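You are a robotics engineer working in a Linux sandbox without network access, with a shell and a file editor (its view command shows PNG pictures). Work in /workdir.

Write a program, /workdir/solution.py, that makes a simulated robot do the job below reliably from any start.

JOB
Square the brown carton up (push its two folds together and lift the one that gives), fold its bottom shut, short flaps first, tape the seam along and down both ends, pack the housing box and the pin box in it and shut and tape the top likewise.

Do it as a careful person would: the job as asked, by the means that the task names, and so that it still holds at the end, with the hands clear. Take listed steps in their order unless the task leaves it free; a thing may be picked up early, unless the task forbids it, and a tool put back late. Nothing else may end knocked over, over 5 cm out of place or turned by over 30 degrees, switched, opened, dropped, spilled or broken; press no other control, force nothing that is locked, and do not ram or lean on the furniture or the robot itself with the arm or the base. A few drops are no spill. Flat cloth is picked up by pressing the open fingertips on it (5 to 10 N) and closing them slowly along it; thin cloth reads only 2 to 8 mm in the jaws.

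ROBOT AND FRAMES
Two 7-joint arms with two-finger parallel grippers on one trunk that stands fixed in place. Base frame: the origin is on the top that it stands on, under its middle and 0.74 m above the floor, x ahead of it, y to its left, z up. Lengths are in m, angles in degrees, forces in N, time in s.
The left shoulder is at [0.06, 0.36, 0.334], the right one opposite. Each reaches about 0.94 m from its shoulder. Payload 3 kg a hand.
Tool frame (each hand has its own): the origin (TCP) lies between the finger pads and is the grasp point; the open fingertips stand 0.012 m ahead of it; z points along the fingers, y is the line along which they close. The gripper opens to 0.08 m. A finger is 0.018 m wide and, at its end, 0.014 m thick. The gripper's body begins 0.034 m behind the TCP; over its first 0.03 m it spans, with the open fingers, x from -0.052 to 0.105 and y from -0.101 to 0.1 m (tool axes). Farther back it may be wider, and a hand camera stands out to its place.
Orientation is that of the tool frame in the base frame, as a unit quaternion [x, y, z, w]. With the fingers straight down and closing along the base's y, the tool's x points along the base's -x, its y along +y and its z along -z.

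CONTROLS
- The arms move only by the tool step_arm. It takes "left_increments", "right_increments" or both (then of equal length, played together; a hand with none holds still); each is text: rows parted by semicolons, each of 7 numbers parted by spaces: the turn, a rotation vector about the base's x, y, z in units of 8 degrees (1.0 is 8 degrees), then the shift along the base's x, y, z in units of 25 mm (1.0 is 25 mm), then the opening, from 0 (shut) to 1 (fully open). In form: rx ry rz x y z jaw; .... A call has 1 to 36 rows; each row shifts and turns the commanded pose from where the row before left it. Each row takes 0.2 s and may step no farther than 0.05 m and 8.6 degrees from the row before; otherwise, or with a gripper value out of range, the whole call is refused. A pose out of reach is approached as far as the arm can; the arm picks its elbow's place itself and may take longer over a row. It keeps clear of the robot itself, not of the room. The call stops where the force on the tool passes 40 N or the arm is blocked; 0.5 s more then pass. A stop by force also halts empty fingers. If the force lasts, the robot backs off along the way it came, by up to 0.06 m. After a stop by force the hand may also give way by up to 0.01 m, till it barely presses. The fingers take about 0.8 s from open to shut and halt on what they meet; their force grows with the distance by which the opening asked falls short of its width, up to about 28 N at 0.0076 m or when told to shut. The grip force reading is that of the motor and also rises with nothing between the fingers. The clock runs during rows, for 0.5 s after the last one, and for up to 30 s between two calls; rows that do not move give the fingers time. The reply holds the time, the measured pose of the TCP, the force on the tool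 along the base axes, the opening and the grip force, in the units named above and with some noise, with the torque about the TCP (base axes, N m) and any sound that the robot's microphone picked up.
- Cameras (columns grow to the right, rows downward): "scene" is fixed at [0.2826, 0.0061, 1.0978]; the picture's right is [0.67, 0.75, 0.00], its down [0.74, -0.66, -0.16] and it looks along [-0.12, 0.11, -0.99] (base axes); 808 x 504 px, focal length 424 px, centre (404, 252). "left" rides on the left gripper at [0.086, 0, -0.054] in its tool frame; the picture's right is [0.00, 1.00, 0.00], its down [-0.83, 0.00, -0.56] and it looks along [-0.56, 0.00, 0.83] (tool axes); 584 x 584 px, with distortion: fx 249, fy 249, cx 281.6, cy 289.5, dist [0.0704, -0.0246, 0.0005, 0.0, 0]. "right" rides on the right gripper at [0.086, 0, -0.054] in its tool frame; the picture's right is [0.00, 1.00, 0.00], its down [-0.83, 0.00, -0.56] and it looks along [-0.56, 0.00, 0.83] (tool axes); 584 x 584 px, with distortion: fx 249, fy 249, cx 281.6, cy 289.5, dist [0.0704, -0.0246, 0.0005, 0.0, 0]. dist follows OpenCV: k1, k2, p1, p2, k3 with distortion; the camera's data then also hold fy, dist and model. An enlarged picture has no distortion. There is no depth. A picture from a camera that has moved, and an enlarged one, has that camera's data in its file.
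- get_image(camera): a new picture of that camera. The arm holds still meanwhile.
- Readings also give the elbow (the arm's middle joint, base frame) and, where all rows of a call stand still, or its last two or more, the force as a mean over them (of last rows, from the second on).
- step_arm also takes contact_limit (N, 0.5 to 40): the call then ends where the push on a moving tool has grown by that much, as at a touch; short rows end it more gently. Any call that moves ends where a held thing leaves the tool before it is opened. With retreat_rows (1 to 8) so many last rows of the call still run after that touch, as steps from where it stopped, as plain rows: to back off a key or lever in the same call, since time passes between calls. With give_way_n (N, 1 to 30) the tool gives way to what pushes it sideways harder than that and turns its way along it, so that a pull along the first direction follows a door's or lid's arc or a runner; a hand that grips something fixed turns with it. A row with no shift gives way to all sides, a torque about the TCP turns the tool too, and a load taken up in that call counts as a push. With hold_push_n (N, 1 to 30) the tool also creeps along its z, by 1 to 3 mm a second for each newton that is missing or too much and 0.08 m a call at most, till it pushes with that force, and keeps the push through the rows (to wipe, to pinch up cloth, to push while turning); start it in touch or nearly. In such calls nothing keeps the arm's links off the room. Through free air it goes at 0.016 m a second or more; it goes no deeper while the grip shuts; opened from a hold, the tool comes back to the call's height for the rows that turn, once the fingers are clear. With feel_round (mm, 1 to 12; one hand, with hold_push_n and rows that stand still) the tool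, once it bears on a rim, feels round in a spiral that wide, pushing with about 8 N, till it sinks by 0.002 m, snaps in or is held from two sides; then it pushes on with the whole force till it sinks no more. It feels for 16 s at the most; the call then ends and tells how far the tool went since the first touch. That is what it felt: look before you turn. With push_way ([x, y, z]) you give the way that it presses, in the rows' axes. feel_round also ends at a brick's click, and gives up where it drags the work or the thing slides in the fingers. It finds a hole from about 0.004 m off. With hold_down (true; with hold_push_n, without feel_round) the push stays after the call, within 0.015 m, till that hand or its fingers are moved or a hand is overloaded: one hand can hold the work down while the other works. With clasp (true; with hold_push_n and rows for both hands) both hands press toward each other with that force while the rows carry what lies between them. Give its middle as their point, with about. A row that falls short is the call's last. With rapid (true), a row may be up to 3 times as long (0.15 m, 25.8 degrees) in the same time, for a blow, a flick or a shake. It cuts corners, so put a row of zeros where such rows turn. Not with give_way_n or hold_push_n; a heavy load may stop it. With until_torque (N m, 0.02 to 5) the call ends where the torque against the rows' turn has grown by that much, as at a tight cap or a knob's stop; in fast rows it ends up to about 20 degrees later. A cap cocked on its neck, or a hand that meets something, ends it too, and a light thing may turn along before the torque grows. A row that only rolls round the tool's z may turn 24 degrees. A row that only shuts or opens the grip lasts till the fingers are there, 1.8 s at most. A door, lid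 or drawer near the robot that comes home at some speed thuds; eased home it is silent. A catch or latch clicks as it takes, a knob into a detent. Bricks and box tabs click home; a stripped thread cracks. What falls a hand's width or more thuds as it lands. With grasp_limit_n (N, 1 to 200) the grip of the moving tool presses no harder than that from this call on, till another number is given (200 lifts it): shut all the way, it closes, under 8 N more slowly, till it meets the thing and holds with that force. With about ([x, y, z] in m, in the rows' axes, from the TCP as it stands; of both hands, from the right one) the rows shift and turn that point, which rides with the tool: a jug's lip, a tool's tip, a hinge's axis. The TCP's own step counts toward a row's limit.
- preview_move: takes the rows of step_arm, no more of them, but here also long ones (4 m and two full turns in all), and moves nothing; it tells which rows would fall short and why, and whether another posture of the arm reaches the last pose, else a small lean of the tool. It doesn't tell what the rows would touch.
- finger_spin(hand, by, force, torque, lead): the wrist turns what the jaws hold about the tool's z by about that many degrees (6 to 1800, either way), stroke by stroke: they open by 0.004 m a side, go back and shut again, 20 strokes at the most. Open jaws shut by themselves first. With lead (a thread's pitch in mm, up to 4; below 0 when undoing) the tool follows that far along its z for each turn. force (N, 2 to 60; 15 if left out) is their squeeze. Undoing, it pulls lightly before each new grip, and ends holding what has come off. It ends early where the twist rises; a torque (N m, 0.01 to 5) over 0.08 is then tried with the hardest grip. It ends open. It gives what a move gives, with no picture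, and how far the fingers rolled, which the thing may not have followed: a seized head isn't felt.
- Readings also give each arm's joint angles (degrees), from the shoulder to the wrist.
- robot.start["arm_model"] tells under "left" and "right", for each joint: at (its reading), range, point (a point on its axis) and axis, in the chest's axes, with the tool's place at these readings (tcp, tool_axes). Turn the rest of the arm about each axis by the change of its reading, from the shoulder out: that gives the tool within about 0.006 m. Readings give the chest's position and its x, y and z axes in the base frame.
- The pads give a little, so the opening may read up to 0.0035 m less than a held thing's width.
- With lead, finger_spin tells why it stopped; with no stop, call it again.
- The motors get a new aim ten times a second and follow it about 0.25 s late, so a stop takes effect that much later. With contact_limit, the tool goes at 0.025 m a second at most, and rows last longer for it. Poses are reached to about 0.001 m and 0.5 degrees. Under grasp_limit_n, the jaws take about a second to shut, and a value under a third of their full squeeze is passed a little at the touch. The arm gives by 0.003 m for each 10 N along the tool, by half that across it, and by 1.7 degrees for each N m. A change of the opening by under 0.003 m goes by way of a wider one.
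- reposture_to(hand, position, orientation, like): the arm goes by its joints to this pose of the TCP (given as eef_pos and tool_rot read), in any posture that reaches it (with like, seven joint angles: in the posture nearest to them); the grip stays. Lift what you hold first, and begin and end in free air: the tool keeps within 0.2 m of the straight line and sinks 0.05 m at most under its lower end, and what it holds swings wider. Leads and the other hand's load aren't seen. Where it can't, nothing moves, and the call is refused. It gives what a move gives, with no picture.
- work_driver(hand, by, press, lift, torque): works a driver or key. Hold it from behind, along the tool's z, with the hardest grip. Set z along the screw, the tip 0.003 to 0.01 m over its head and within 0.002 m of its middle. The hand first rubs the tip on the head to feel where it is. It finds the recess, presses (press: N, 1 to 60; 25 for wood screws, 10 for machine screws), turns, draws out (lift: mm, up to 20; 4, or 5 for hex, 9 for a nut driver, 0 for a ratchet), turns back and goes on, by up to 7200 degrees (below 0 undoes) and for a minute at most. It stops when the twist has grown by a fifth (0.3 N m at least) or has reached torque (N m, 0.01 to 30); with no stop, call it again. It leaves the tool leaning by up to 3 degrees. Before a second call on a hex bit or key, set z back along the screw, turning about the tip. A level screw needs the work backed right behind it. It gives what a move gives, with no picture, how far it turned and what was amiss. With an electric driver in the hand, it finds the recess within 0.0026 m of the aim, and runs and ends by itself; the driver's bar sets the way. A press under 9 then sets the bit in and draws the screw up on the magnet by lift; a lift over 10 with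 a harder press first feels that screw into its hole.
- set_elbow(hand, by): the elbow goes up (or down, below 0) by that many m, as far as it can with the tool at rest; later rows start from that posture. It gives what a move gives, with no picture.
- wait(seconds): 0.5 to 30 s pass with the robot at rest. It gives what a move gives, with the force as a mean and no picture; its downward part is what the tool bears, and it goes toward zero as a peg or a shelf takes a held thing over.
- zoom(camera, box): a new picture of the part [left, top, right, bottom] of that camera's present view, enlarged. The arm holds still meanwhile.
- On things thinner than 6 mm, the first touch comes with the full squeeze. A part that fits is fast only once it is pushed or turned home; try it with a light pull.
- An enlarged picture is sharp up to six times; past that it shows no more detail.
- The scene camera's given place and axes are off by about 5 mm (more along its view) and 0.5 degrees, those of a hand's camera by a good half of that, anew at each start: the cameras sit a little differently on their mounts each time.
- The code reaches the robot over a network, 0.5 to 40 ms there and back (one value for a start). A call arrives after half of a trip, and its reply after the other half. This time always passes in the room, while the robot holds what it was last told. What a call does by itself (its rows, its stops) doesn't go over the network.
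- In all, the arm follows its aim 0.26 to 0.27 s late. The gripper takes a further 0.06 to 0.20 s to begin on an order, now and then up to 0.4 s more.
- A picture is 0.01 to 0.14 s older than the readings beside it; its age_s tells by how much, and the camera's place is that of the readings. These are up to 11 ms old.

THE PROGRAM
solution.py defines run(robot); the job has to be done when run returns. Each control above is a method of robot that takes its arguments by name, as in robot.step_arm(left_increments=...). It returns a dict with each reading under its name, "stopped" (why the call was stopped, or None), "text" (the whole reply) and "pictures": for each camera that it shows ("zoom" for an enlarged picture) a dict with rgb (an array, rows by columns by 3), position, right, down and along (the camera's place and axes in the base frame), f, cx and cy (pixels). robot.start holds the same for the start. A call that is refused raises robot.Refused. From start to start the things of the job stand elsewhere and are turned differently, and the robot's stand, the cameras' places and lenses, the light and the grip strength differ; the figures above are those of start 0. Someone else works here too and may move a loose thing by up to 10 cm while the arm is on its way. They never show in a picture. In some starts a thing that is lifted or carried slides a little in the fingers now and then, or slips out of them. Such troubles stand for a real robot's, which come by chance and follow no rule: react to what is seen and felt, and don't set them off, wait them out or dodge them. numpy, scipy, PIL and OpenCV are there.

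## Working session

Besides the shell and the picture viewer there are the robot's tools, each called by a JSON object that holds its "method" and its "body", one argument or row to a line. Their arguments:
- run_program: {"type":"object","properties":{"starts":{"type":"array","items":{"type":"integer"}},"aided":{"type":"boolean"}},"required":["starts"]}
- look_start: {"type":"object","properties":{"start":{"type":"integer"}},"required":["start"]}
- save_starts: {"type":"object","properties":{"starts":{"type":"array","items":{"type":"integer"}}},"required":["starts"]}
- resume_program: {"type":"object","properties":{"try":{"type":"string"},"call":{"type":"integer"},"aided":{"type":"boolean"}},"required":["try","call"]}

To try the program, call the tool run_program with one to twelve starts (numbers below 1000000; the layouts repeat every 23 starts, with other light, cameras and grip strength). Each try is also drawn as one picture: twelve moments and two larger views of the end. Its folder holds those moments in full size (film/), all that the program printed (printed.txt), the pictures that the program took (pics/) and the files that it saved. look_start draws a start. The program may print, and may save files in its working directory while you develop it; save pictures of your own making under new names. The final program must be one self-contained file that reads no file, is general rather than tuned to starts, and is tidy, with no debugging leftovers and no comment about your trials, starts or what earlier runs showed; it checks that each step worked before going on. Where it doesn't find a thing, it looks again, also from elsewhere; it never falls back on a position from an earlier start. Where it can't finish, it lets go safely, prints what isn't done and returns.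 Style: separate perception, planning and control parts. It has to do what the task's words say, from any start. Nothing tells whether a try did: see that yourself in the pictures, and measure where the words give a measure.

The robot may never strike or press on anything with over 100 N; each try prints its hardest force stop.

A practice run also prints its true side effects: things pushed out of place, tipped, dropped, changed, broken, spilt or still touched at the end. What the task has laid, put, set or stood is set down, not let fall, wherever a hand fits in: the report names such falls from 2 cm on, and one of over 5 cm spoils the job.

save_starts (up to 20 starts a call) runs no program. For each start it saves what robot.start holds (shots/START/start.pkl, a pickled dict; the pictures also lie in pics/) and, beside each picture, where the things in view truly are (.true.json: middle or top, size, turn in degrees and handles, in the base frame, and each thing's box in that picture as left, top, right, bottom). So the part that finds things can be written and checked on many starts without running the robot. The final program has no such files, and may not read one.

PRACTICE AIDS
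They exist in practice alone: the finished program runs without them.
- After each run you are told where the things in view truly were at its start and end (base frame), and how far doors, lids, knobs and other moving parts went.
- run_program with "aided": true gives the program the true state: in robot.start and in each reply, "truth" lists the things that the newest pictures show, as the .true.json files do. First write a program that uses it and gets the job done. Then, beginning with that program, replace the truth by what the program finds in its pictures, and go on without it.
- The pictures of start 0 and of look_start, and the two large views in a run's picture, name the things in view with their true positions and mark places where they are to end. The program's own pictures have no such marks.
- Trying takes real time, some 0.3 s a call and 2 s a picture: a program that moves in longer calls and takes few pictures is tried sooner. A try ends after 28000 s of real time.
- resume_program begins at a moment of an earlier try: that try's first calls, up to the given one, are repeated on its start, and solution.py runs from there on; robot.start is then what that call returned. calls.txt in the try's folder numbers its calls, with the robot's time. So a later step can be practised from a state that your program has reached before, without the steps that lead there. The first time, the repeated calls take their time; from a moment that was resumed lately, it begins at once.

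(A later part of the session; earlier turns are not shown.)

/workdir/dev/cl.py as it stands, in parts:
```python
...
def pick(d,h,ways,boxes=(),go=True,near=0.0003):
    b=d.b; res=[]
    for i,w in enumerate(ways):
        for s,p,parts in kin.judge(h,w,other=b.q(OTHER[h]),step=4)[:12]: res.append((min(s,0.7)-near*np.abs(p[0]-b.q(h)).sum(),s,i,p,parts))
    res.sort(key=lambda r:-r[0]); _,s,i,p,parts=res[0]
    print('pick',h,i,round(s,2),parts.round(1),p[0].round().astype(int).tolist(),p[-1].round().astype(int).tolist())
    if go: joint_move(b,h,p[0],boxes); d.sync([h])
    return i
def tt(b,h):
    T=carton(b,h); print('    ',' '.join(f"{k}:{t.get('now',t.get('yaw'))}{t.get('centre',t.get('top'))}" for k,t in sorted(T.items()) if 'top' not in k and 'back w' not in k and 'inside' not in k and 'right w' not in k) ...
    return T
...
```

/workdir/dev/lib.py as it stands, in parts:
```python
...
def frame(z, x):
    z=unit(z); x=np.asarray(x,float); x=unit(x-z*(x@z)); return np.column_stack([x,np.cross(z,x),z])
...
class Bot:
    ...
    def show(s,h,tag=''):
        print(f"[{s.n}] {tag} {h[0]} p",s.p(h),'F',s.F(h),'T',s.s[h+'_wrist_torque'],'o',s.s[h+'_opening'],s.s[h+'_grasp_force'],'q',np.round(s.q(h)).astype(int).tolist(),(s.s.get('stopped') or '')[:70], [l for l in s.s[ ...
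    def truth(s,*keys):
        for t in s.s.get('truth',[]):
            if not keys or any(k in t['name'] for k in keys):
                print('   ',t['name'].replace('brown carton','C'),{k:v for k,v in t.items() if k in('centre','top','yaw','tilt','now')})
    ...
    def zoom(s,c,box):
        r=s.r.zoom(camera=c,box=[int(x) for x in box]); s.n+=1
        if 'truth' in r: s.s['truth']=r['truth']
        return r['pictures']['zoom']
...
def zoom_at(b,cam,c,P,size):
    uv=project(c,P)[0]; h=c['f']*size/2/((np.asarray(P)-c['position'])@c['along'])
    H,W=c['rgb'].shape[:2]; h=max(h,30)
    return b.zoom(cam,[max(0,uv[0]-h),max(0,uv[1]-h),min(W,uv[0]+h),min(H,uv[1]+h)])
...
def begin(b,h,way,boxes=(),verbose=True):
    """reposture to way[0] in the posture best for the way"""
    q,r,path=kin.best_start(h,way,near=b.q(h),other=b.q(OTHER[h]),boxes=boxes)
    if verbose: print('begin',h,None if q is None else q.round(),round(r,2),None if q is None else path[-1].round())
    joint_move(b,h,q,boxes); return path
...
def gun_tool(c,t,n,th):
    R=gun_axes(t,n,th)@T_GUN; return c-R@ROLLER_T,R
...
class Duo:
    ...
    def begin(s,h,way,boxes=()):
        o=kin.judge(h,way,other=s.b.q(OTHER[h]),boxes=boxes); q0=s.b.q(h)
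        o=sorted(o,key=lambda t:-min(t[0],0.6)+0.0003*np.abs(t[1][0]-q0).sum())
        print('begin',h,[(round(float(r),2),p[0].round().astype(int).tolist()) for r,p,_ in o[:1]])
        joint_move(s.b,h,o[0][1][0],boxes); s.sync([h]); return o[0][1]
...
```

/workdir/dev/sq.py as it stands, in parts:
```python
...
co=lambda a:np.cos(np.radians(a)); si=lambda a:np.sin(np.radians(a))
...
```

View /workdir/view/a.png

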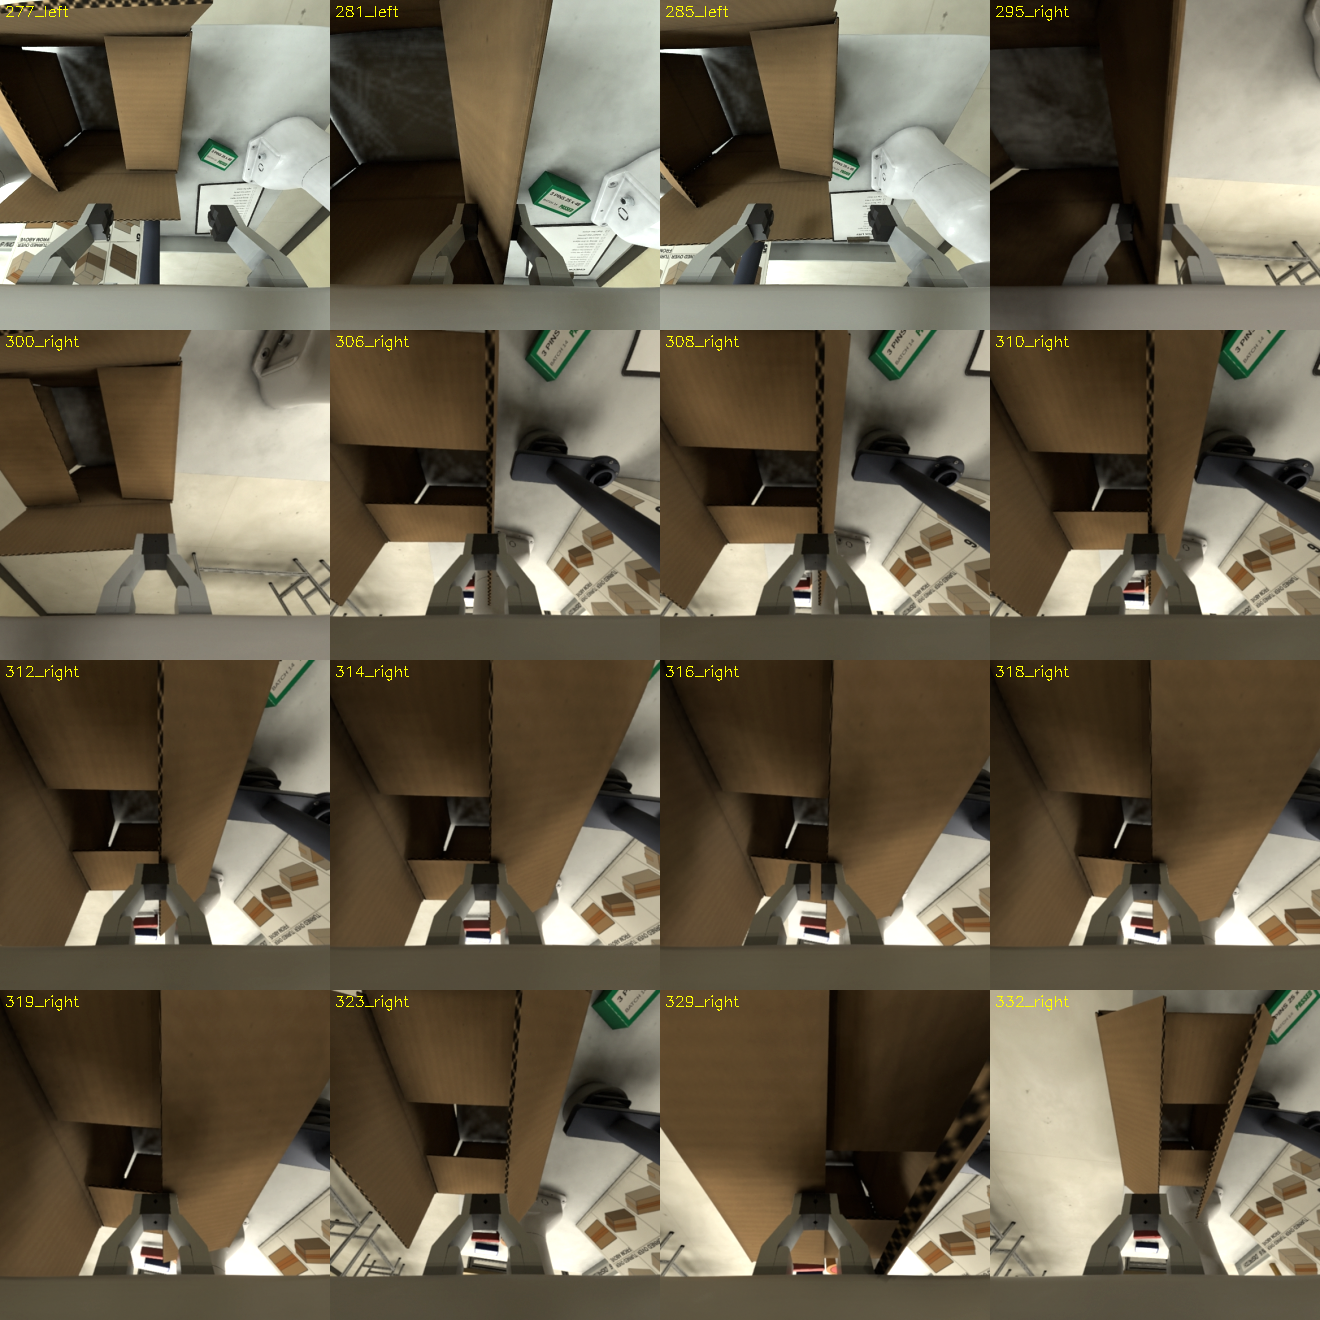

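```bash
cd /workdir
cat > solution.py <<'E'
import sys; sys.path.insert(0,'/workdir/dev')
from cl import *
def run(robot):
    b=Bot(robot); d=Duo(b); b.jaw['left']=0.87; b.jaw['right']=0; HS=('left','right')
    C=A(0.209,0,0.191); G=rot(Z,9)
    box=[(A(0.209,0.0,0.12),G,A(0.1,0.135,0.125))]
    h='right'; c=C+G@A(0,-0.08,0)
    ways=[]
    for s in (1,-1):
        R=frame(-Z,s*G[:,1]); ways.append([(c+Z*0.1,R),(c+Z*0.012,R)])
    w=ways[pick(d,h,ways,box)]
    d.mv(h,jaw=0.8,settle=3); d.mv(h,c+Z*0.06,v=0.01); d.mv(h,c+Z*0.03,jaw=0.5,v=0.004,settle=3); b.show(h); tt(b,h)
    d.mv(h,c+Z*0.005,v=0.002,contact_limit=14,settle=3); b.show(h); tt(b,h)
    h='left'
    Gg=rot(Z,-170); p=A(0.086,0.586,0)+Gg@A(-0.045,-0.015,0.029); R=frame(-Z,-Gg[:,0])
    d.begin(h,[(p+Z*0.07,R),(p,R)],box); d.mv(h,p+Z*0.04,jaw=1,settle=3); d.mv(h,p,v=0.01,settle=2); d.mv(h,jaw=0,settle=3); b.show(h)
    d.rel(h,Z*0.01,v=0.003); d.mv(h,A(0.2,0.68,0.1),v=0.01); b.show(h)
    HELD[h]=GUN_HELD
    t=-G[:,1]; e=C-t*0.124
    way=[gun_tool(e-t*0.05+Z*0.03,Z,-t,30),gun_tool(e-t*0.03-Z*0.055,Z,-t,30),gun_tool(e-t*0.012-Z*0.055,Z,-t,30),gun_tool(e-t*0.012+Z*0.012,Z,-t,15),gun_tool(e+t*0.1+Z*0.012,t,Z,95)]
    d.begin(h,way,box); b.show(h)
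    d.go(**{h:way[1]},v=0.01,settle=3); b.show(h)
    c=b.img('scene'); zoom_at(b,'scene',c,e,0.4); b.truth('gun')
E
```

```text
(no output)
```

{"method": "resume_program", "body": {
  "try": "034_start0",
  "call": 275,
  "aided": true
}}

```text
start 0: the program ran to its end; ended at 538 s after 23 calls; force stops 3, the hardest at 46 N; side effects: dp carton back bottom is still touched; dp carton front bottom is still touched; dp gun is still touched; picture: runs/035_start0/film.png
truly, at the start (base frame, m): housing box middle [0.196, -0.172, 0.015], turned -57.0 degrees; brown carton inside top [0.16, 0.165, 0.089], turned 90.0 degrees; pin box middle [0.043, -0.122, 0.02], turned -80.0 degrees; brown carton back bottom flap middle [0.209, 0.335, 0.012], turned to 0.0 degrees (shut 90.0, open 0.0)
truly, at the end (base frame, m): brown carton middle [0.276, 0.009, 0.136], turned 98.0 degrees; brown carton inside top [0.19, -0.003, 0.18], turned 98.0 degrees; pin box middle [0.03, -0.178, 0.02], turned -116.0 degrees; brown carton left bottom flap middle [0.202, -0.078, 0.18], turned to 93.7 degrees (shut 90.0, open 0.0); red tape gun middle [0.165, 0.266, 0.232], turned -82.0 degrees; brown carton front bottom flap middle [0.234, 0.003, 0.196], turned to 77.1 degrees (shut 90.0, open 0.0); brown carton left wall middle [0.207, -0.121, 0.136], turned to 87.8 degrees (shut 90.0, open 0.0); brown carton back bottom flap middle [0.146, -0.003, 0.191], turned to 83.2 degrees (shut 90.0, open 0.0); brown carton back wall middle [0.104, -0.009, 0.135], turned to 92.2 degrees (shut 90.0, open 0.0); brown carton right bottom flap middle [0.177, 0.077, 0.183], turned to 89.6 degrees (shut 90.0, open 0.0); brown carton left top flap middle [0.207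, -0.121, 0.046], turned to 0.3 degrees (shut 90.0, open 0.0); brown carton front top flap middle [0.281, 0.009, 0.043], turned to -5.3 degrees (shut 90.0, open 0.0); brown carton right wall middle [0.173, 0.12, 0.136], turned to 87.8 degrees (shut 90.0, open 0.0); brown carton back top flap middle [0.112, -0.008, 0.042], turned to 10.4 degrees (shut 90.0, open 0.0); brown carton right top flap middle [0.174, 0.12, 0.046], turned to 0.6 degrees (shut 90.0, open 0.0)
truly, parts that move: brown carton back bottom flap turns from 90 (shut) to 0 (open) degrees: 0 at the start, -1.4 to 83.6 on the way, 83.2 at the end; brown carton left bottom flap turns from 90 (shut) to 0 (open) degrees: 90.4 at the start, 90.4 to 156.8 on the way, 93.7 at the end; brown carton front bottom flap turns from 90 (shut) to 0 (open) degrees: 1.2 at the start, 0.7 to 86.7 on the way, 77.1 at the end; brown carton left wall turns from 90 (shut) to 0 (open) degrees: 88.5 at the start, 86.6 to 89.5 on the way, 87.8 at the end; brown carton right bottom flap turns from 90 (shut) to 0 (open) degrees: 57.9 at the start, 57.8 to 157.6 on the way, 89.6 at the end; brown carton back wall turns from 90 (shut) to 0 (open) degrees: 91.5 at the start, 90.5 to 93.4 on the way, 92.2 at the end; brown carton right wall turns from 90 (shut) to 0 (open) degrees: 88.5 at the start, 86.6 to 89.5 on the way, 87.8 at the end; brown carton back top flap turns from 90 (shut) to 0 (open) degrees: 3.1 at the start, 0.2 to 11.2 on the way, 10.4 at the end
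pick right 1 0.57 [0.6 1.2 5.3 1.5] [1, -64, 54, 157, 48, 79, -79] [0, -58, 68, 163, 59, 66, -82]
[4]  r p [ 0.2228 -0.0784  0.2222] F [1.8 1.1 6.4] T [-0.03, 0.01, 0.02] o 0.0399 0.1 q [4, -55, 62, 162, 53, 65, -78]  
     :98.0[0.276, 0.009, 0.136] backF:74.5[0.144, -0.004, 0.198] frontF:64.1[0.237, 0.003, 0.205] leftF:93.7[0.202, -0.078, 0.18] leftW:87.8[0.206, -0.121, 0.136] rightF:89.4[0.177, 0.077, 0.183]
[6]  r p [ 0.224 -0.078  0.21 ] F [1.8 0.4 7. ] T [-0.01, -0.04, 0.0] o 0.0404 0.5 q [3, -54, 64, 163, 55, 62, -79] stopped in row 12 (right hand): the force on the tool changed by as mu 
     :98.0[0.277, 0.009, 0.136] backF:83.6[0.147, -0.003, 0.191] frontF:77.2[0.235, 0.003, 0.196] leftF:93.7[0.203, -0.078, 0.18] leftW:87.8[0.208, -0.121, 0.136] rightF:89.6[0.178, 0.078, 0.183]
begin left [(0.51, [-120, 12, 53, 152, 154, -23, -33])]
[13]  l p [0.1272 0.608  0.0291] F [-0.9  0.7  4.7] T [0.18, -0.07, -0.06] o 0.0217 27.7 q [-86, 20, 24, 154, 130, -11, -3]  
[15]  l p [0.2004 0.6806 0.0996] F [ 0.2 -0.8 -4.2] T [0.14, -0.27, 0.0] o 0.0217 28.4 q [-105, 26, 48, 135, 143, -32, -18]  
begin left [(0.71, [-6, -20, 9, 154, 17, 136, -21])]
  via 2
[20]  l p [0.1632 0.2933 0.3658] F [ 2.7  1.2 -5.3] T [0.08, -0.14, -0.07] o 0.0217 28.3 q [-5, -20, 9, 153, 17, 135, -21]  
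[21]  l p [0.1649 0.273  0.2788] F [ 0.3  1.  -3.5] T [0.06, 0.02, -0.03] o 0.0217 28.4 q [-4, -6, 11, 156, 19, 119, -22]  
    red tape gun {'centre': [0.165, 0.266, 0.232], 'yaw': -82.0, 'tilt': 91}
```

```bash
cd /workdir; wc -l runs/035_start0/calls.txt; python dev/sheet.py . -c 4 -h 400; ls runs/035_start0/film
```

```text
298 runs/035_start0/calls.txt
/workdir/runs/035_start0 5
00_411s.png
01_433s.png
02_433s.png
03_456s.png
04_480s.png
05_480s.png
06_506s.png
07_506s.png
08_533s.png
09_538s.png
10_538s.png
11_538s.png
```

View /workdir/view/a.png

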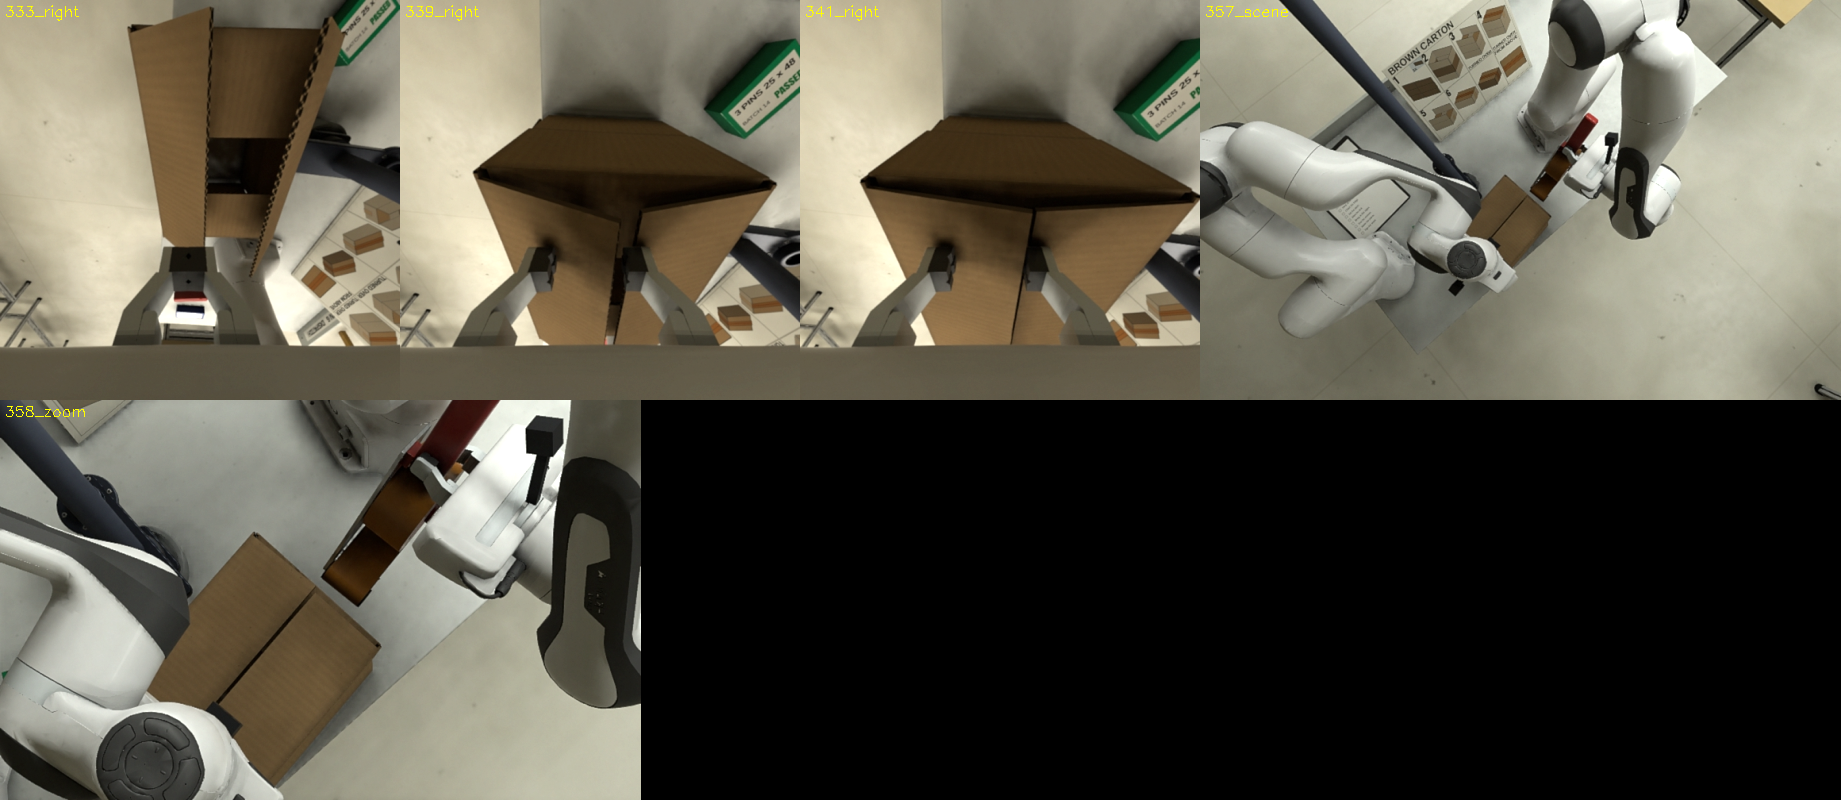

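```bash
cd /workdir; cat > solution.py <<'E'
import sys; sys.path.insert(0,'/workdir/dev')
from cl import *
def run(robot):
    b=Bot(robot); d=Duo(b); b.jaw['left']=0; b.jaw['right']=0.5; HS=('left','right')
    h='right'; G=rot(Z,8)
    for i in range(1,5): d.rel(h,-G[:,0]*0.005,jaw=0.5+i*0.125,settle=2)
    b.show(h)
    for i in range(8):
        d.rel(h,-Z*0.0015,settle=3); b.show(h)
        if b.F(h)[2]>22: break
    T=tt(b,h); G=rot(Z,T['']['yaw']-90); C=np.array(T['']['centre'])-G[:,0]*0.088; C[2]=0.191
    h='left'; t=-G[:,1]; e=C-t*0.124
    d.go(left=gun_tool(e-t*0.022-Z*0.055,Z,-t,30),v=0.01,settle=3); b.show(h)
    d.rel(h,t*0.02,v=0.001,contact_limit=4); b.show(h); off=(b.p(h)-gun_tool(e-t*0.012-Z*0.055,Z,-t,30)[0])@t; print('off',off); e=e+t*off
    d.go(left=gun_tool(e-t*0.011-Z*0.055,Z,-t,30),settle=3); b.show(h)
    for z in (-0.045,-0.03,-0.015,0):
        d.go(left=gun_tool(e-t*0.011+Z*z,Z,-t,30),v=0.005,settle=3); b.show(h)
    c=b.img('scene'); zoom_at(b,'scene',c,e,0.25)
    for a in (30,60,90):
        d.go(left=gun_tool(e+0.011*(-t*co(a)+Z*si(a)),Z,-t,30-a/6),v=0.005,settle=3); b.show(h)
    for s in (0.01,0.03,0.06):
        d.go(left=gun_tool(e+0.011*Z+t*s,t,Z,105),v=0.005,settle=3); b.show(h); b.show('right')
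    zoom_at(b,'scene',c,e,0.25); tt(b,'right')
E
```

```text
(no output)
```

{"method": "resume_program", "body": {
  "try": "035_start0",
  "call": 298,
  "aided": true
}}

```text
start 0: the program ran to its end; ended at 578 s after 30 calls; force stops 0; side effects: dp carton back bottom is still touched; dp carton front bottom is still touched; dp gun is still touched; picture: runs/036_start0/film.png
truly, at the start (base frame, m): housing box middle [0.196, -0.172, 0.015], turned -57.0 degrees; brown carton inside top [0.16, 0.165, 0.089], turned 90.0 degrees; pin box middle [0.043, -0.122, 0.02], turned -80.0 degrees; brown carton back bottom flap middle [0.209, 0.335, 0.012], turned to 0.0 degrees (shut 90.0, open 0.0)
truly, at the end (base frame, m): brown carton middle [0.268, 0.007, 0.136], turned 97.0 degrees; housing box middle [0.15, 0.78, 0.015], turned 0.0 degrees; brown carton inside top [0.182, -0.005, 0.181], turned 97.0 degrees; pin box middle [0.03, -0.178, 0.02], turned -116.0 degrees; brown carton left bottom flap middle [0.193, -0.081, 0.18], turned to 93.6 degrees (shut 90.0, open 0.0); red tape gun middle [0.156, 0.141, 0.325], turned -104.0 degrees; brown carton left wall middle [0.198, -0.124, 0.136], turned to 88.9 degrees (shut 90.0, open 0.0); brown carton front bottom flap middle [0.226, 0.001, 0.19], turned to 86.2 degrees (shut 90.0, open 0.0); brown carton back bottom flap middle [0.139, -0.007, 0.188], turned to 88.4 degrees (shut 90.0, open 0.0); brown carton back wall middle [0.096, -0.013, 0.136], turned to 91.1 degrees (shut 90.0, open 0.0); brown carton right bottom flap middle [0.171, 0.075, 0.183], turned to 89.7 degrees (shut 90.0, open 0.0); brown carton left top flap middle [0.198, -0.124, 0.046], turned to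 0.3 degrees (shut 90.0, open 0.0); brown carton front top flap middle [0.273, 0.007, 0.043], turned to -6.1 degrees (shut 90.0, open 0.0); brown carton right wall middle [0.166, 0.118, 0.136], turned to 88.9 degrees (shut 90.0, open 0.0)
truly, parts that move: brown carton back bottom flap turns from 90 (shut) to 0 (open) degrees: 0 at the start, 0 to 90.3 on the way, 88.4 at the end; brown carton front bottom flap turns from 90 (shut) to 0 (open) degrees: 45.1 at the start, 45.1 to 90 on the way, 86.2 at the end; brown carton left bottom flap turns from 90 (shut) to 0 (open) degrees: 93.8 at the start, 93.6 to 93.8 on the way, 93.6 at the end; brown carton right bottom flap turns from 90 (shut) to 0 (open) degrees: 88.6 at the start, 88.6 to 90 on the way, 89.7 at the end; brown carton left wall turns from 90 (shut) to 0 (open) degrees: 87.8 at the start, 87.7 to 88.9 on the way, 88.9 at the end; brown carton back wall turns from 90 (shut) to 0 (open) degrees: 92.2 at the start, 91.1 to 92.3 on the way, 91.1 at the end; brown carton front top flap turns from 90 (shut) to 0 (open) degrees: -3.7 at the start, -7.5 to -3.7 on the way, -6.1 at the end; brown carton right top flap turns from 90 (shut) to 0 (open) degrees: 0.6 at the start, 0.6 to 0.6 on the way, 0.6 at the end
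9, 0.076, 0.183]
[14]  l p [0.1442 0.2618 0.2815] F [ 3.3  0.6 -2.4] T [0.09, 0.2, -0.14] o 0.0219 28.1 q [-2, -10, 13, 159, 22, 119, -21]  ['the left upper arm leant on something, up to 5 N']
[15]  l p [0.1446 0.2505 0.2821] F [-0.8  2.5 -5.1] T [0.35, 0.0, 0.01] o 0.0219 27.8 q [-1, -10, 14, 159, 24, 119, -19] stopped in row 14 (left hand): the force on the tool changed by as muc 
off 0.0003906283316264476
[16]  l p [0.1447 0.2512 0.2795] F [-0.1  4.3 -3.1] T [0.77, 0.05, 0.03] o 0.022 27.6 q [-1, -8, 14, 159, 24, 119, -20]  
[17]  l p [0.1445 0.2502 0.2899] F [-0.7  5.4 -4.3] T [0.84, 0.01, -0.01] o 0.022 28.1 q [-1, -10, 14, 159, 24, 120, -20]  
[18]  l p [0.1448 0.25   0.3052] F [ 0.  5. -4.] T [0.84, 0.05, 0.04] o 0.022 28.4 q [-1, -13, 13, 158, 24, 124, -19]  
[19]  l p [0.1454 0.2505 0.3203] F [-1.   4.8 -5.5] T [0.78, 0.03, 0.04] o 0.022 28.0 q [-1, -15, 13, 158, 24, 126, -18]  
[20]  l p [0.1464 0.2502 0.3325] F [  5.6   3.6 -15.9] T [0.62, -0.44, -0.08] o 0.0221 28.1 q [-1, -18, 13, 157, 25, 128, -18]  ['the left upper arm leant on something, up to 14 N']
[23]  l p [0.1496 0.2365 0.3484] F [  9.    7.5 -13.3] T [0.5, -0.48, -0.36] o 0.0222 28.2 q [0, -19, 14, 155, 27, 131, -12]  ['the left upper arm leant on something, up to 16 N']
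[24]  l p [0.1505 0.2181 0.3628] F [ 3.9  0.8 -4.8] T [0.0, -0.13, -0.12] o 0.0222 27.6 q [0, -20, 16, 154, 32, 133, -4]  ['the left upper arm leant on something, up to 13 N']
[25]  l p [0.1527 0.1978 0.3726] F [-0.7 -0.2 -4. ] T [-0.03, -0.03, 0.01] o 0.0222 28.4 q [0, -20, 18, 152, 36, 134, 3]  
[26]  l p [0.1541 0.1883 0.3735] F [ 0.3  0.1 -3.9] T [0.01, -0.07, -0.06] o 0.0222 28.2 q [0, -19, 19, 152, 37, 133, 4]  
[26]  r p [ 0.203  -0.0815  0.2026] F [ 1.4 -1.2  8.8] T [0.0, -0.11, 0.0] o 0.0802 0.1 q [8, -56, 64, 165, 56, 63, -77]  
[27]  l p [0.1571 0.1686 0.3735] F [ 0.5 -0.2 -3.5] T [-0.03, -0.01, 0.0] o 0.0222 28.0 q [2, -17, 20, 150, 41, 132, 6]  
[27]  r p [ 0.203  -0.0814  0.2026] F [ 0.7 -1.9  7.9] T [0.01, -0.04, -0.01] o 0.0802 0.0 q [8, -56, 64, 165, 56, 63, -77]  
[28]  l p [0.1605 0.1376 0.373 ] F [-0.4 -0.5 -4.4] T [-0.01, -0.02, 0.03] o 0.0219 28.1 q [3, -15, 23, 148, 45, 130, 10]  
[28]  r p [ 0.203  -0.0814  0.2026] F [ 0.7 -1.7  8.2] T [0.01, -0.08, 0.03] o 0.0802 0.1 q [8, -56, 64, 165, 56, 63, -77]  
     :97.0[0.268, 0.007, 0.136] backF:88.4[0.139, -0.007, 0.188] frontF:86.2[0.226, 0.001, 0.19] leftF:93.6[0.193, -0.081, 0.18] leftW:88.9[0.198, -0.124, 0.136] rightF:89.7[0.171, 0.075, 0.183]
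```

```bash
cd /workdir; wc -l runs/036_start0/calls.txt; head -14 runs/036_start0/printed.txt | cut -c1-200; python dev/sheet.py . -c 3 -h 500 -n zoom
```

```text
328 runs/036_start0/calls.txt
[4]  r p [ 0.2022 -0.0815  0.2107] F [ 2.5 -0.3  8.3] T [-0.01, -0.09, 0.0] o 0.0798 0.0 q [8, -57, 62, 165, 55, 64, -76]  
[5]  r p [ 0.2021 -0.0816  0.2101] F [ 1.1  0.6 10. ] T [0.03, -0.08, 0.01] o 0.0795 0.2 q [8, -57, 63, 165, 55, 64, -76]  
[6]  r p [ 0.2022 -0.0817  0.2086] F [ 0.1  0.  11.2] T [-0.01, -0.1, 0.03] o 0.0792 0.1 q [8, -56, 63, 165, 55, 64, -76]  
[7]  r p [ 0.2022 -0.0817  0.2083] F [ 1.7 -0.1 11.6] T [0.01, -0.1, 0.03] o 0.0791 0.1 q [8, -56, 63, 165, 55, 64, -76]  
[8]  r p [ 0.2026 -0.0815  0.2062] F [ 1.5 -2.1 11.2] T [0.04, -0.1, 0.0] o 0.0795 0.1 q [8, -57, 64, 165, 56, 64, -77]  
[9]  r p [ 0.2022 -0.0815  0.2048] F [ 1.3 -2.2 12.4] T [-0.03, -0.12, -0.01] o 0.0795 0.1 q [8, -57, 64, 165, 56, 64, -76]  
[10]  r p [ 0.2029 -0.0815  0.2036] F [ 1.  -0.9 11.7] T [0.02, -0.12, -0.04] o 0.079 0.1 q [8, -56, 64, 165, 56, 63, -77]  
[11]  r p [ 0.2024 -0.0816  0.2019] F [-0.4  0.2 12.7] T [0.03, -0.12, -0.06] o 0.0791 0.0 q [8, -56, 64, 165, 57, 63, -77]  
[12]  r p [ 0.2024 -0.0815  0.2003] F [-0.7 -0.9 13.2] T [0.02, -0.12, -0.06] o 0.079 0.1 q [7, -56, 65, 165, 57, 63, -77]  
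     :98.0[0.268, 0.007, 0.136] backF:90.2[0.137, -0.004, 0.186] frontF:89.7[0.225, 0.001, 0.187] leftF:93.6[0.193, -0.08, 0.18] leftW:87.9[0.197, -0.122, 0.136] rightF:90.0[0.169, 0.076, 0.183]
[14]  l p [0.1442 0.2618 0.2815] F [ 3.3  0.6 -2.4] T [0.09, 0.2, -0.14] o 0.0219 28.1 q [-2, -10, 13, 159, 22, 119, -21]  ['the left upper arm leant on something, up to 5 N']
[15]  l p [0.1446 0.2505 0.2821] F [-0.8  2.5 -5.1] T [0.35, 0.0, 0.01] o 0.0219 27.8 q [-1, -10, 14, 159, 24, 119, -19] stopped in row 14 (left hand): the force on the tool changed by as muc 
off 0.0003906283316264476
[16]  l p [0.1447 0.2512 0.2795] F [-0.1  4.3 -3.1] T [0.77, 0.05, 0.03] o 0.022 27.6 q [-1, -8, 14, 159, 24, 119, -20]  
/workdir/runs/036_start0 3
```

View /workdir/view/a.png

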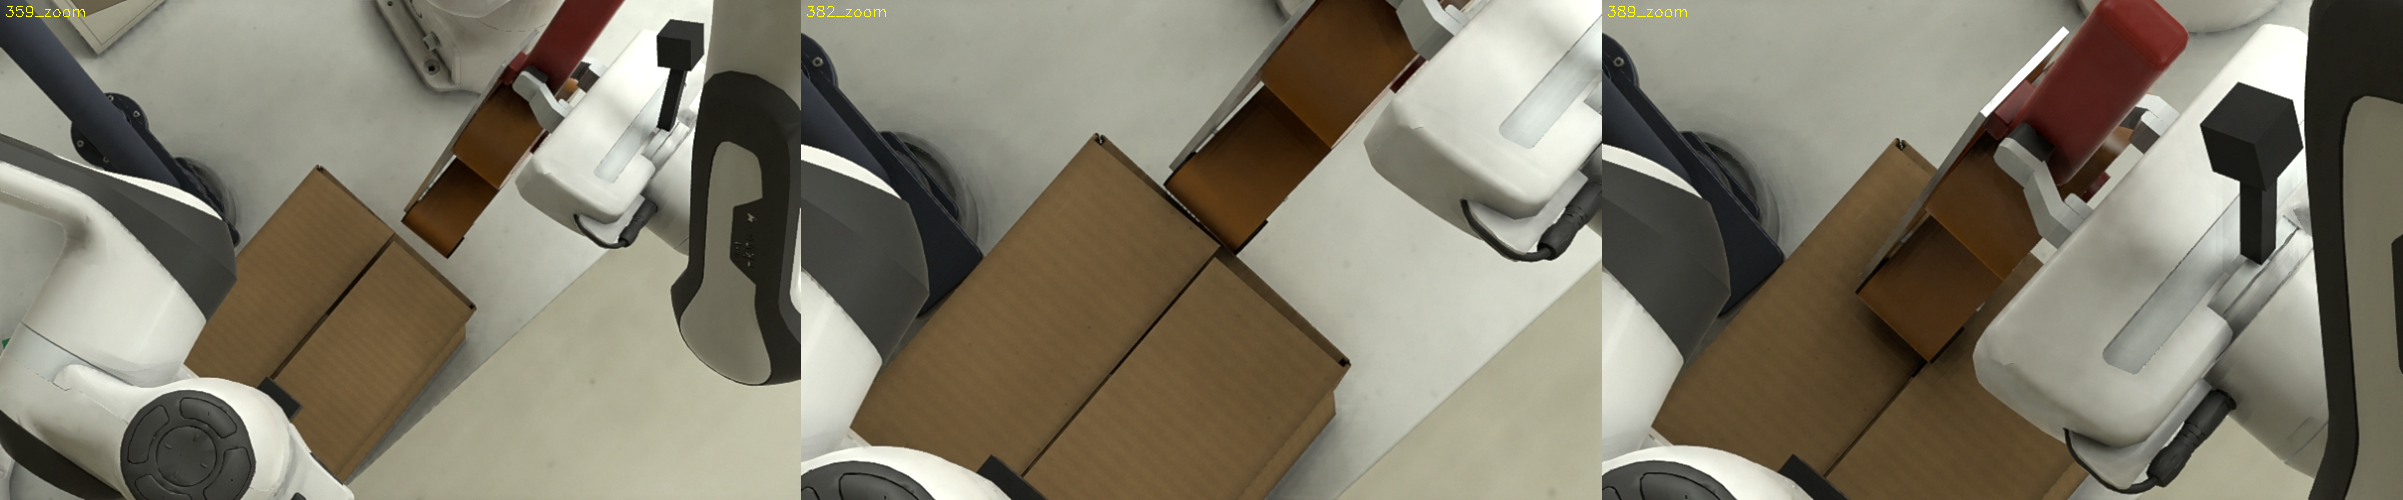

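View /workdir/runs/036_start0/film.png

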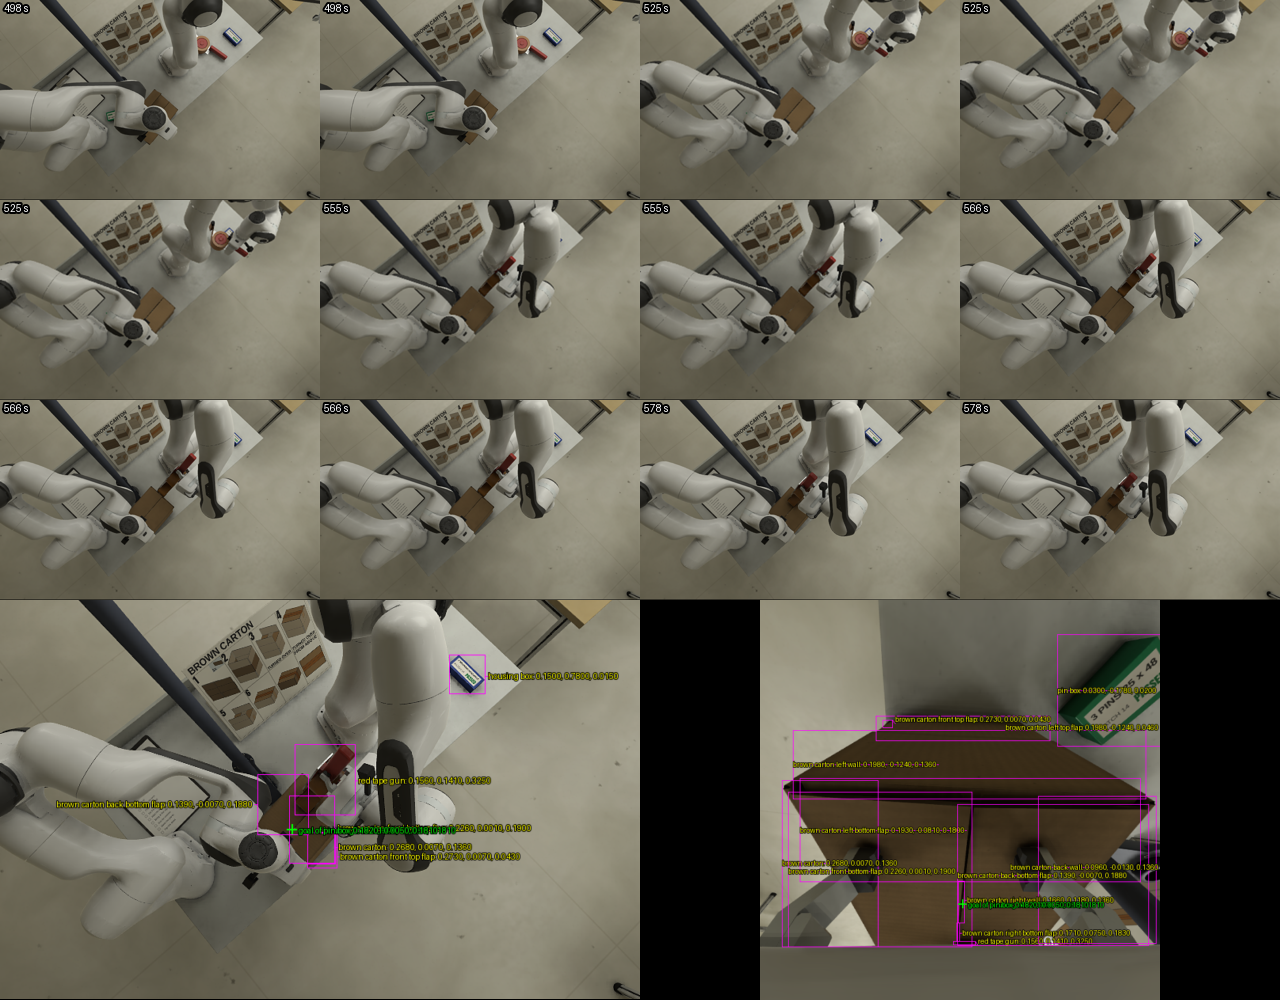

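```bash
cd /workdir; cat > solution.py <<'E'
import sys; sys.path.insert(0,'/workdir/dev')
from cl import *
def run(robot):
    b=Bot(robot); d=Duo(b); b.jaw['left']=0; b.jaw['right']=1; HS=('left','right')
    h='left'; G=rot(Z,7); t=-G[:,1]; e=A(0.168,0.118,0.19)
    c=b.img('scene')
    p0=b.p(h)
    d.rel(h,Z*0.04,v=0.004,settle=3); b.show(h)
    d.rel(h,X*0.07,v=0.004,settle=3); b.show(h)
    zoom_at(b,'scene',c,e,0.3)
    d.mv(h,p0+Z*0.01-t*0.04,settle=3); b.show(h)
    d.rel(h,-Z*0.03,v=0.001,contact_limit=8); b.show(h)
    d.rel(h,-Z*0.003,settle=3); b.show(h)
    for i in range(4): d.rel(h,t*0.012,v=0.005,settle=3); b.show(h)
    d.rel(h,Z*0.04,v=0.004,settle=3); b.show(h)
    d.rel(h,X*0.07,v=0.004,settle=3); b.show(h)
    zoom_at(b,'scene',c,e,0.3); b.truth('gun','tape')
E
```

```text
(no output)
```

{"method": "resume_program", "body": {
  "try": "036_start0",
  "call": 328,
  "aided": true
}}

```text
start 0: the program ran to its end; ended at 608 s after 14 calls; force stops 0; side effects: dp carton back bottom is still touched; dp carton front bottom is still touched; dp gun is still touched; picture: runs/037_start0/film.png
truly, at the start (base frame, m): housing box middle [0.196, -0.172, 0.015], turned -57.0 degrees; brown carton inside top [0.16, 0.165, 0.089], turned 90.0 degrees; pin box middle [0.043, -0.122, 0.02], turned -80.0 degrees; brown carton back bottom flap middle [0.209, 0.335, 0.012], turned to 0.0 degrees (shut 90.0, open 0.0)
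truly, at the end (base frame, m): brown carton middle [0.269, 0.007, 0.136], turned 97.0 degrees; brown carton inside top [0.183, -0.004, 0.181], turned 97.0 degrees; pin box middle [0.03, -0.178, 0.02], turned -116.0 degrees; brown carton left bottom flap middle [0.193, -0.081, 0.18], turned to 93.6 degrees (shut 90.0, open 0.0); red tape gun middle [0.227, 0.133, 0.358], turned -104.0 degrees; brown carton left wall middle [0.198, -0.124, 0.136], turned to 89.0 degrees (shut 90.0, open 0.0); brown carton front bottom flap middle [0.226, 0.001, 0.191], turned to 84.2 degrees (shut 90.0, open 0.0); brown carton back bottom flap middle [0.139, -0.007, 0.189], turned to 87.6 degrees (shut 90.0, open 0.0); brown carton back wall middle [0.096, -0.013, 0.136], turned to 91.0 degrees (shut 90.0, open 0.0); brown carton right bottom flap middle [0.172, 0.075, 0.183], turned to 89.6 degrees (shut 90.0, open 0.0); brown carton left top flap middle [0.198, -0.123, 0.046], turned to 0.3 degrees (shut 90.0, open 0.0); brown carton front top flap middle [0.273, 0.007, 0.043], turned to -5.8 degrees (shut 90.0, open 0.0); brown carton right wall middle [0.167, 0.118, 0.136], turned to 89.0 degrees (shut 90.0, open 0.0)
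truly, parts that move: brown carton back bottom flap turns from 90 (shut) to 0 (open) degrees: 0 at the start, 0 to 90.3 on the way, 87.6 at the end; brown carton left bottom flap turns from 90 (shut) to 0 (open) degrees: 93.7 at the start, 93.6 to 93.7 on the way, 93.6 at the end; brown carton front bottom flap turns from 90 (shut) to 0 (open) degrees: 77.1 at the start, 72.8 to 90 on the way, 84.2 at the end; brown carton left wall turns from 90 (shut) to 0 (open) degrees: 87.8 at the start, 87.7 to 89 on the way, 89 at the end; brown carton back wall turns from 90 (shut) to 0 (open) degrees: 92.2 at the start, 91 to 92.3 on the way, 91 at the end; brown carton right bottom flap turns from 90 (shut) to 0 (open) degrees: 89.6 at the start, 89.5 to 90 on the way, 89.6 at the end; brown carton left top flap turns from 90 (shut) to 0 (open) degrees: 0.3 at the start, 0.3 to 0.3 on the way, 0.3 at the end; brown carton front top flap turns from 90 (shut) to 0 (open) degrees: -5.3 at the start, -7.5 to -5.3 on the way, -5.8 at the end
[2]  l p [0.1613 0.1383 0.4122] F [ 0.  -0.1 -4.3] T [0.02, -0.03, 0.01] o 0.0217 27.4 q [3, -19, 22, 146, 48, 136, 14]  
[3]  l p [0.2307 0.1387 0.4126] F [-0.1  0.7 -3.5] T [0.01, -0.01, -0.03] o 0.0217 28.0 q [1, -7, 20, 135, 43, 135, 14]  
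[5]  l p [0.1563 0.1785 0.3824] F [ 0.1  0.5 -4. ] T [0.03, -0.04, -0.02] o 0.0217 28.0 q [2, -19, 18, 150, 39, 134, 7]  
[6]  l p [0.1549 0.1769 0.3694] F [-0.1 -0.6 -1.3] T [-0.36, 0.04, -0.02] o 0.0217 27.6 q [2, -18, 19, 151, 39, 132, 5] stopped in row 18 (left hand): the force on the tool changed by as muc 
[7]  l p [0.1554 0.1768 0.3683] F [-1.2  0.7  5.4] T [-0.69, 0.01, -0.05] o 0.0217 27.5 q [2, -17, 19, 151, 39, 132, 5]  
[8]  l p [0.1568 0.1651 0.368 ] F [-1.1  1.1  4.7] T [-0.6, 0.0, -0.06] o 0.0221 27.6 q [3, -16, 20, 150, 41, 131, 6]  
[9]  l p [0.1584 0.1538 0.3688] F [-0.6  2.1  3.4] T [-0.57, 0.14, -0.12] o 0.0221 28.5 q [4, -15, 21, 150, 43, 130, 7]  
[10]  l p [0.1603 0.1413 0.3682] F [-1.6  0.6  4.5] T [-0.63, 0.18, -0.1] o 0.0221 28.1 q [4, -14, 22, 148, 45, 129, 8]  
[11]  l p [0.1617 0.1296 0.3678] F [-1.4  1.8  6.2] T [-0.69, 0.12, -0.08] o 0.0221 28.0 q [5, -13, 22, 148, 46, 128, 9]  
[12]  l p [0.1624 0.1291 0.406 ] F [-0.5  0.8 -4.1] T [-0.02, -0.02, -0.02] o 0.0222 27.6 q [5, -18, 21, 146, 48, 134, 14]  
[13]  l p [0.2322 0.1296 0.4054] F [ 0.3 -0.4 -4.1] T [-0.01, 0.0, 0.02] o 0.0222 28.1 q [3, -6, 19, 134, 44, 133, 15]  
    red tape gun {'centre': [0.227, 0.133, 0.358], 'yaw': -104.0, 'tilt': 96}
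```

```bash
cd /workdir; python dev/sheet.py . -c 3 -h 500 -n zoom
```

```text
/workdir/runs/037_start0 2
```

View /workdir/view/a.png

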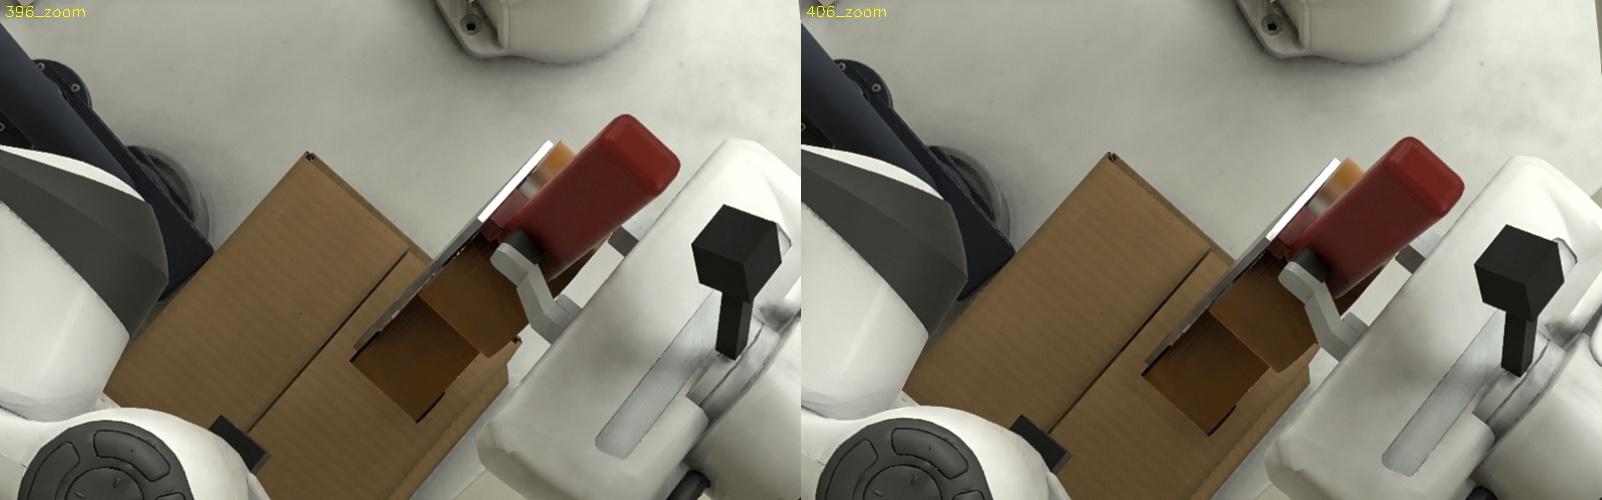

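```bash
cd /workdir; for r in runs/00* runs/01*; do echo $r $(ls $r/pics | grep -c zoom.png); done; ls view; cat shots/0/pics/*scene.true.json | head -60
```

```text
runs/003_start13 6
runs/004_start0 3
runs/005_start0 5
runs/006_start0 0
runs/007_start0 0
runs/008_start0 0
runs/009_start0 2
runs/010_start0 1
runs/011_start0 0
runs/012_start0 0
runs/013_start0 0
runs/014_start0 0
runs/015_start0 4
runs/016_start0 4
runs/017_start0 0
runs/018_start0 5
runs/019_start0 7
a.png
starts0.png
starts1.png
starts2.png
starts3.png
{"time_s": 0.0, "things": [{"name": "housing box", "centre": [0.196, -0.172, 0.015], "size": [0.125, 0.054, 0.03], "yaw": -57.0, "tilt": 0, "foot_top_z": [0.0, 0.03], "box": [314, 313, 350, 368]}, {"name": "brown carton inside", "top": [0.16, 0.165, 0.089], "size": [0.228, 0.158], "yaw": 90.0}, {"name": "pin box", "centre": [0.043, -0.122, 0.02], "size": [0.085, 0.056, 0.04], "yaw": -80.0, "tilt": 0, "foot_top_z": [0.0, 0.04], "box": [288, 261, 329, 301]}, {"name": "brown carton back bottom flap", "centre": [0.209, 0.335, 0.012], "handles": [[0.244, 0.374, 0.012]], "moves": "turns", "axis": [0.0, 1.0, 0.0], "pivot": [0.166, 0.335, 0.012], "now": 0.0, "shut_open": [90.0, 0.0], "box": [439, 174, 526, 255]}]}ls: cannot access 'runs/012_start0/pics': No such file or directory
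ls: cannot access 'runs/017_start0/pics': No such file or directory
```

```bash
cd /workdir; for r in runs/001* runs/002* runs/003* runs/004* runs/005* runs/009* runs/010*; do echo $r $(ls $r/pics | grep zoom.png); done; python - <<'E'
import cv2,glob,numpy as np
fs=sorted(glob.glob('/workdir/runs/00[45]*/pics/*zoom.png'))+sorted(glob.glob('/workdir/runs/009*/pics/*zoom.png'))+sorted(glob.glob('/workdir/runs/010*/pics/*zoom.png'))
ims=[]
for f in fs:
    im=cv2.imread(f); im=cv2.resize(im,(400,400),interpolation=cv2.INTER_AREA); g=np.percentile(im,98); im=np.clip(im*(235/max(g,120)),0,255).astype(np.uint8)
    cv2.putText(im,f.split('/')[3][:3]+'/'+f.split('/')[-1],(4,16),0,0.5,(0,255,255),1); ims.append(im)
while len(ims)%4: ims.append(ims[0]*0)
cv2.imwrite('view/a.png',np.vstack([np.hstack(ims[i:i+4]) for i in range(0,len(ims),4)]))
E
```

```text
runs/001*
runs/002*
runs/003_start13 001_zoom.png 002_zoom.png 003_zoom.png 004_zoom.png 005_zoom.png 006_zoom.png
runs/004_start0 007_zoom.png 011_zoom.png 014_zoom.png
runs/005_start0 007_zoom.png 011_zoom.png 014_zoom.png 017_zoom.png 021_zoom.png
runs/009_start0 044_zoom.png 059_zoom.png
runs/010_start0 075_zoom.pngls: cannot access 'runs/001*/pics': No such file or directory
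ls: cannot access 'runs/002*/pics': No such file or directory
```

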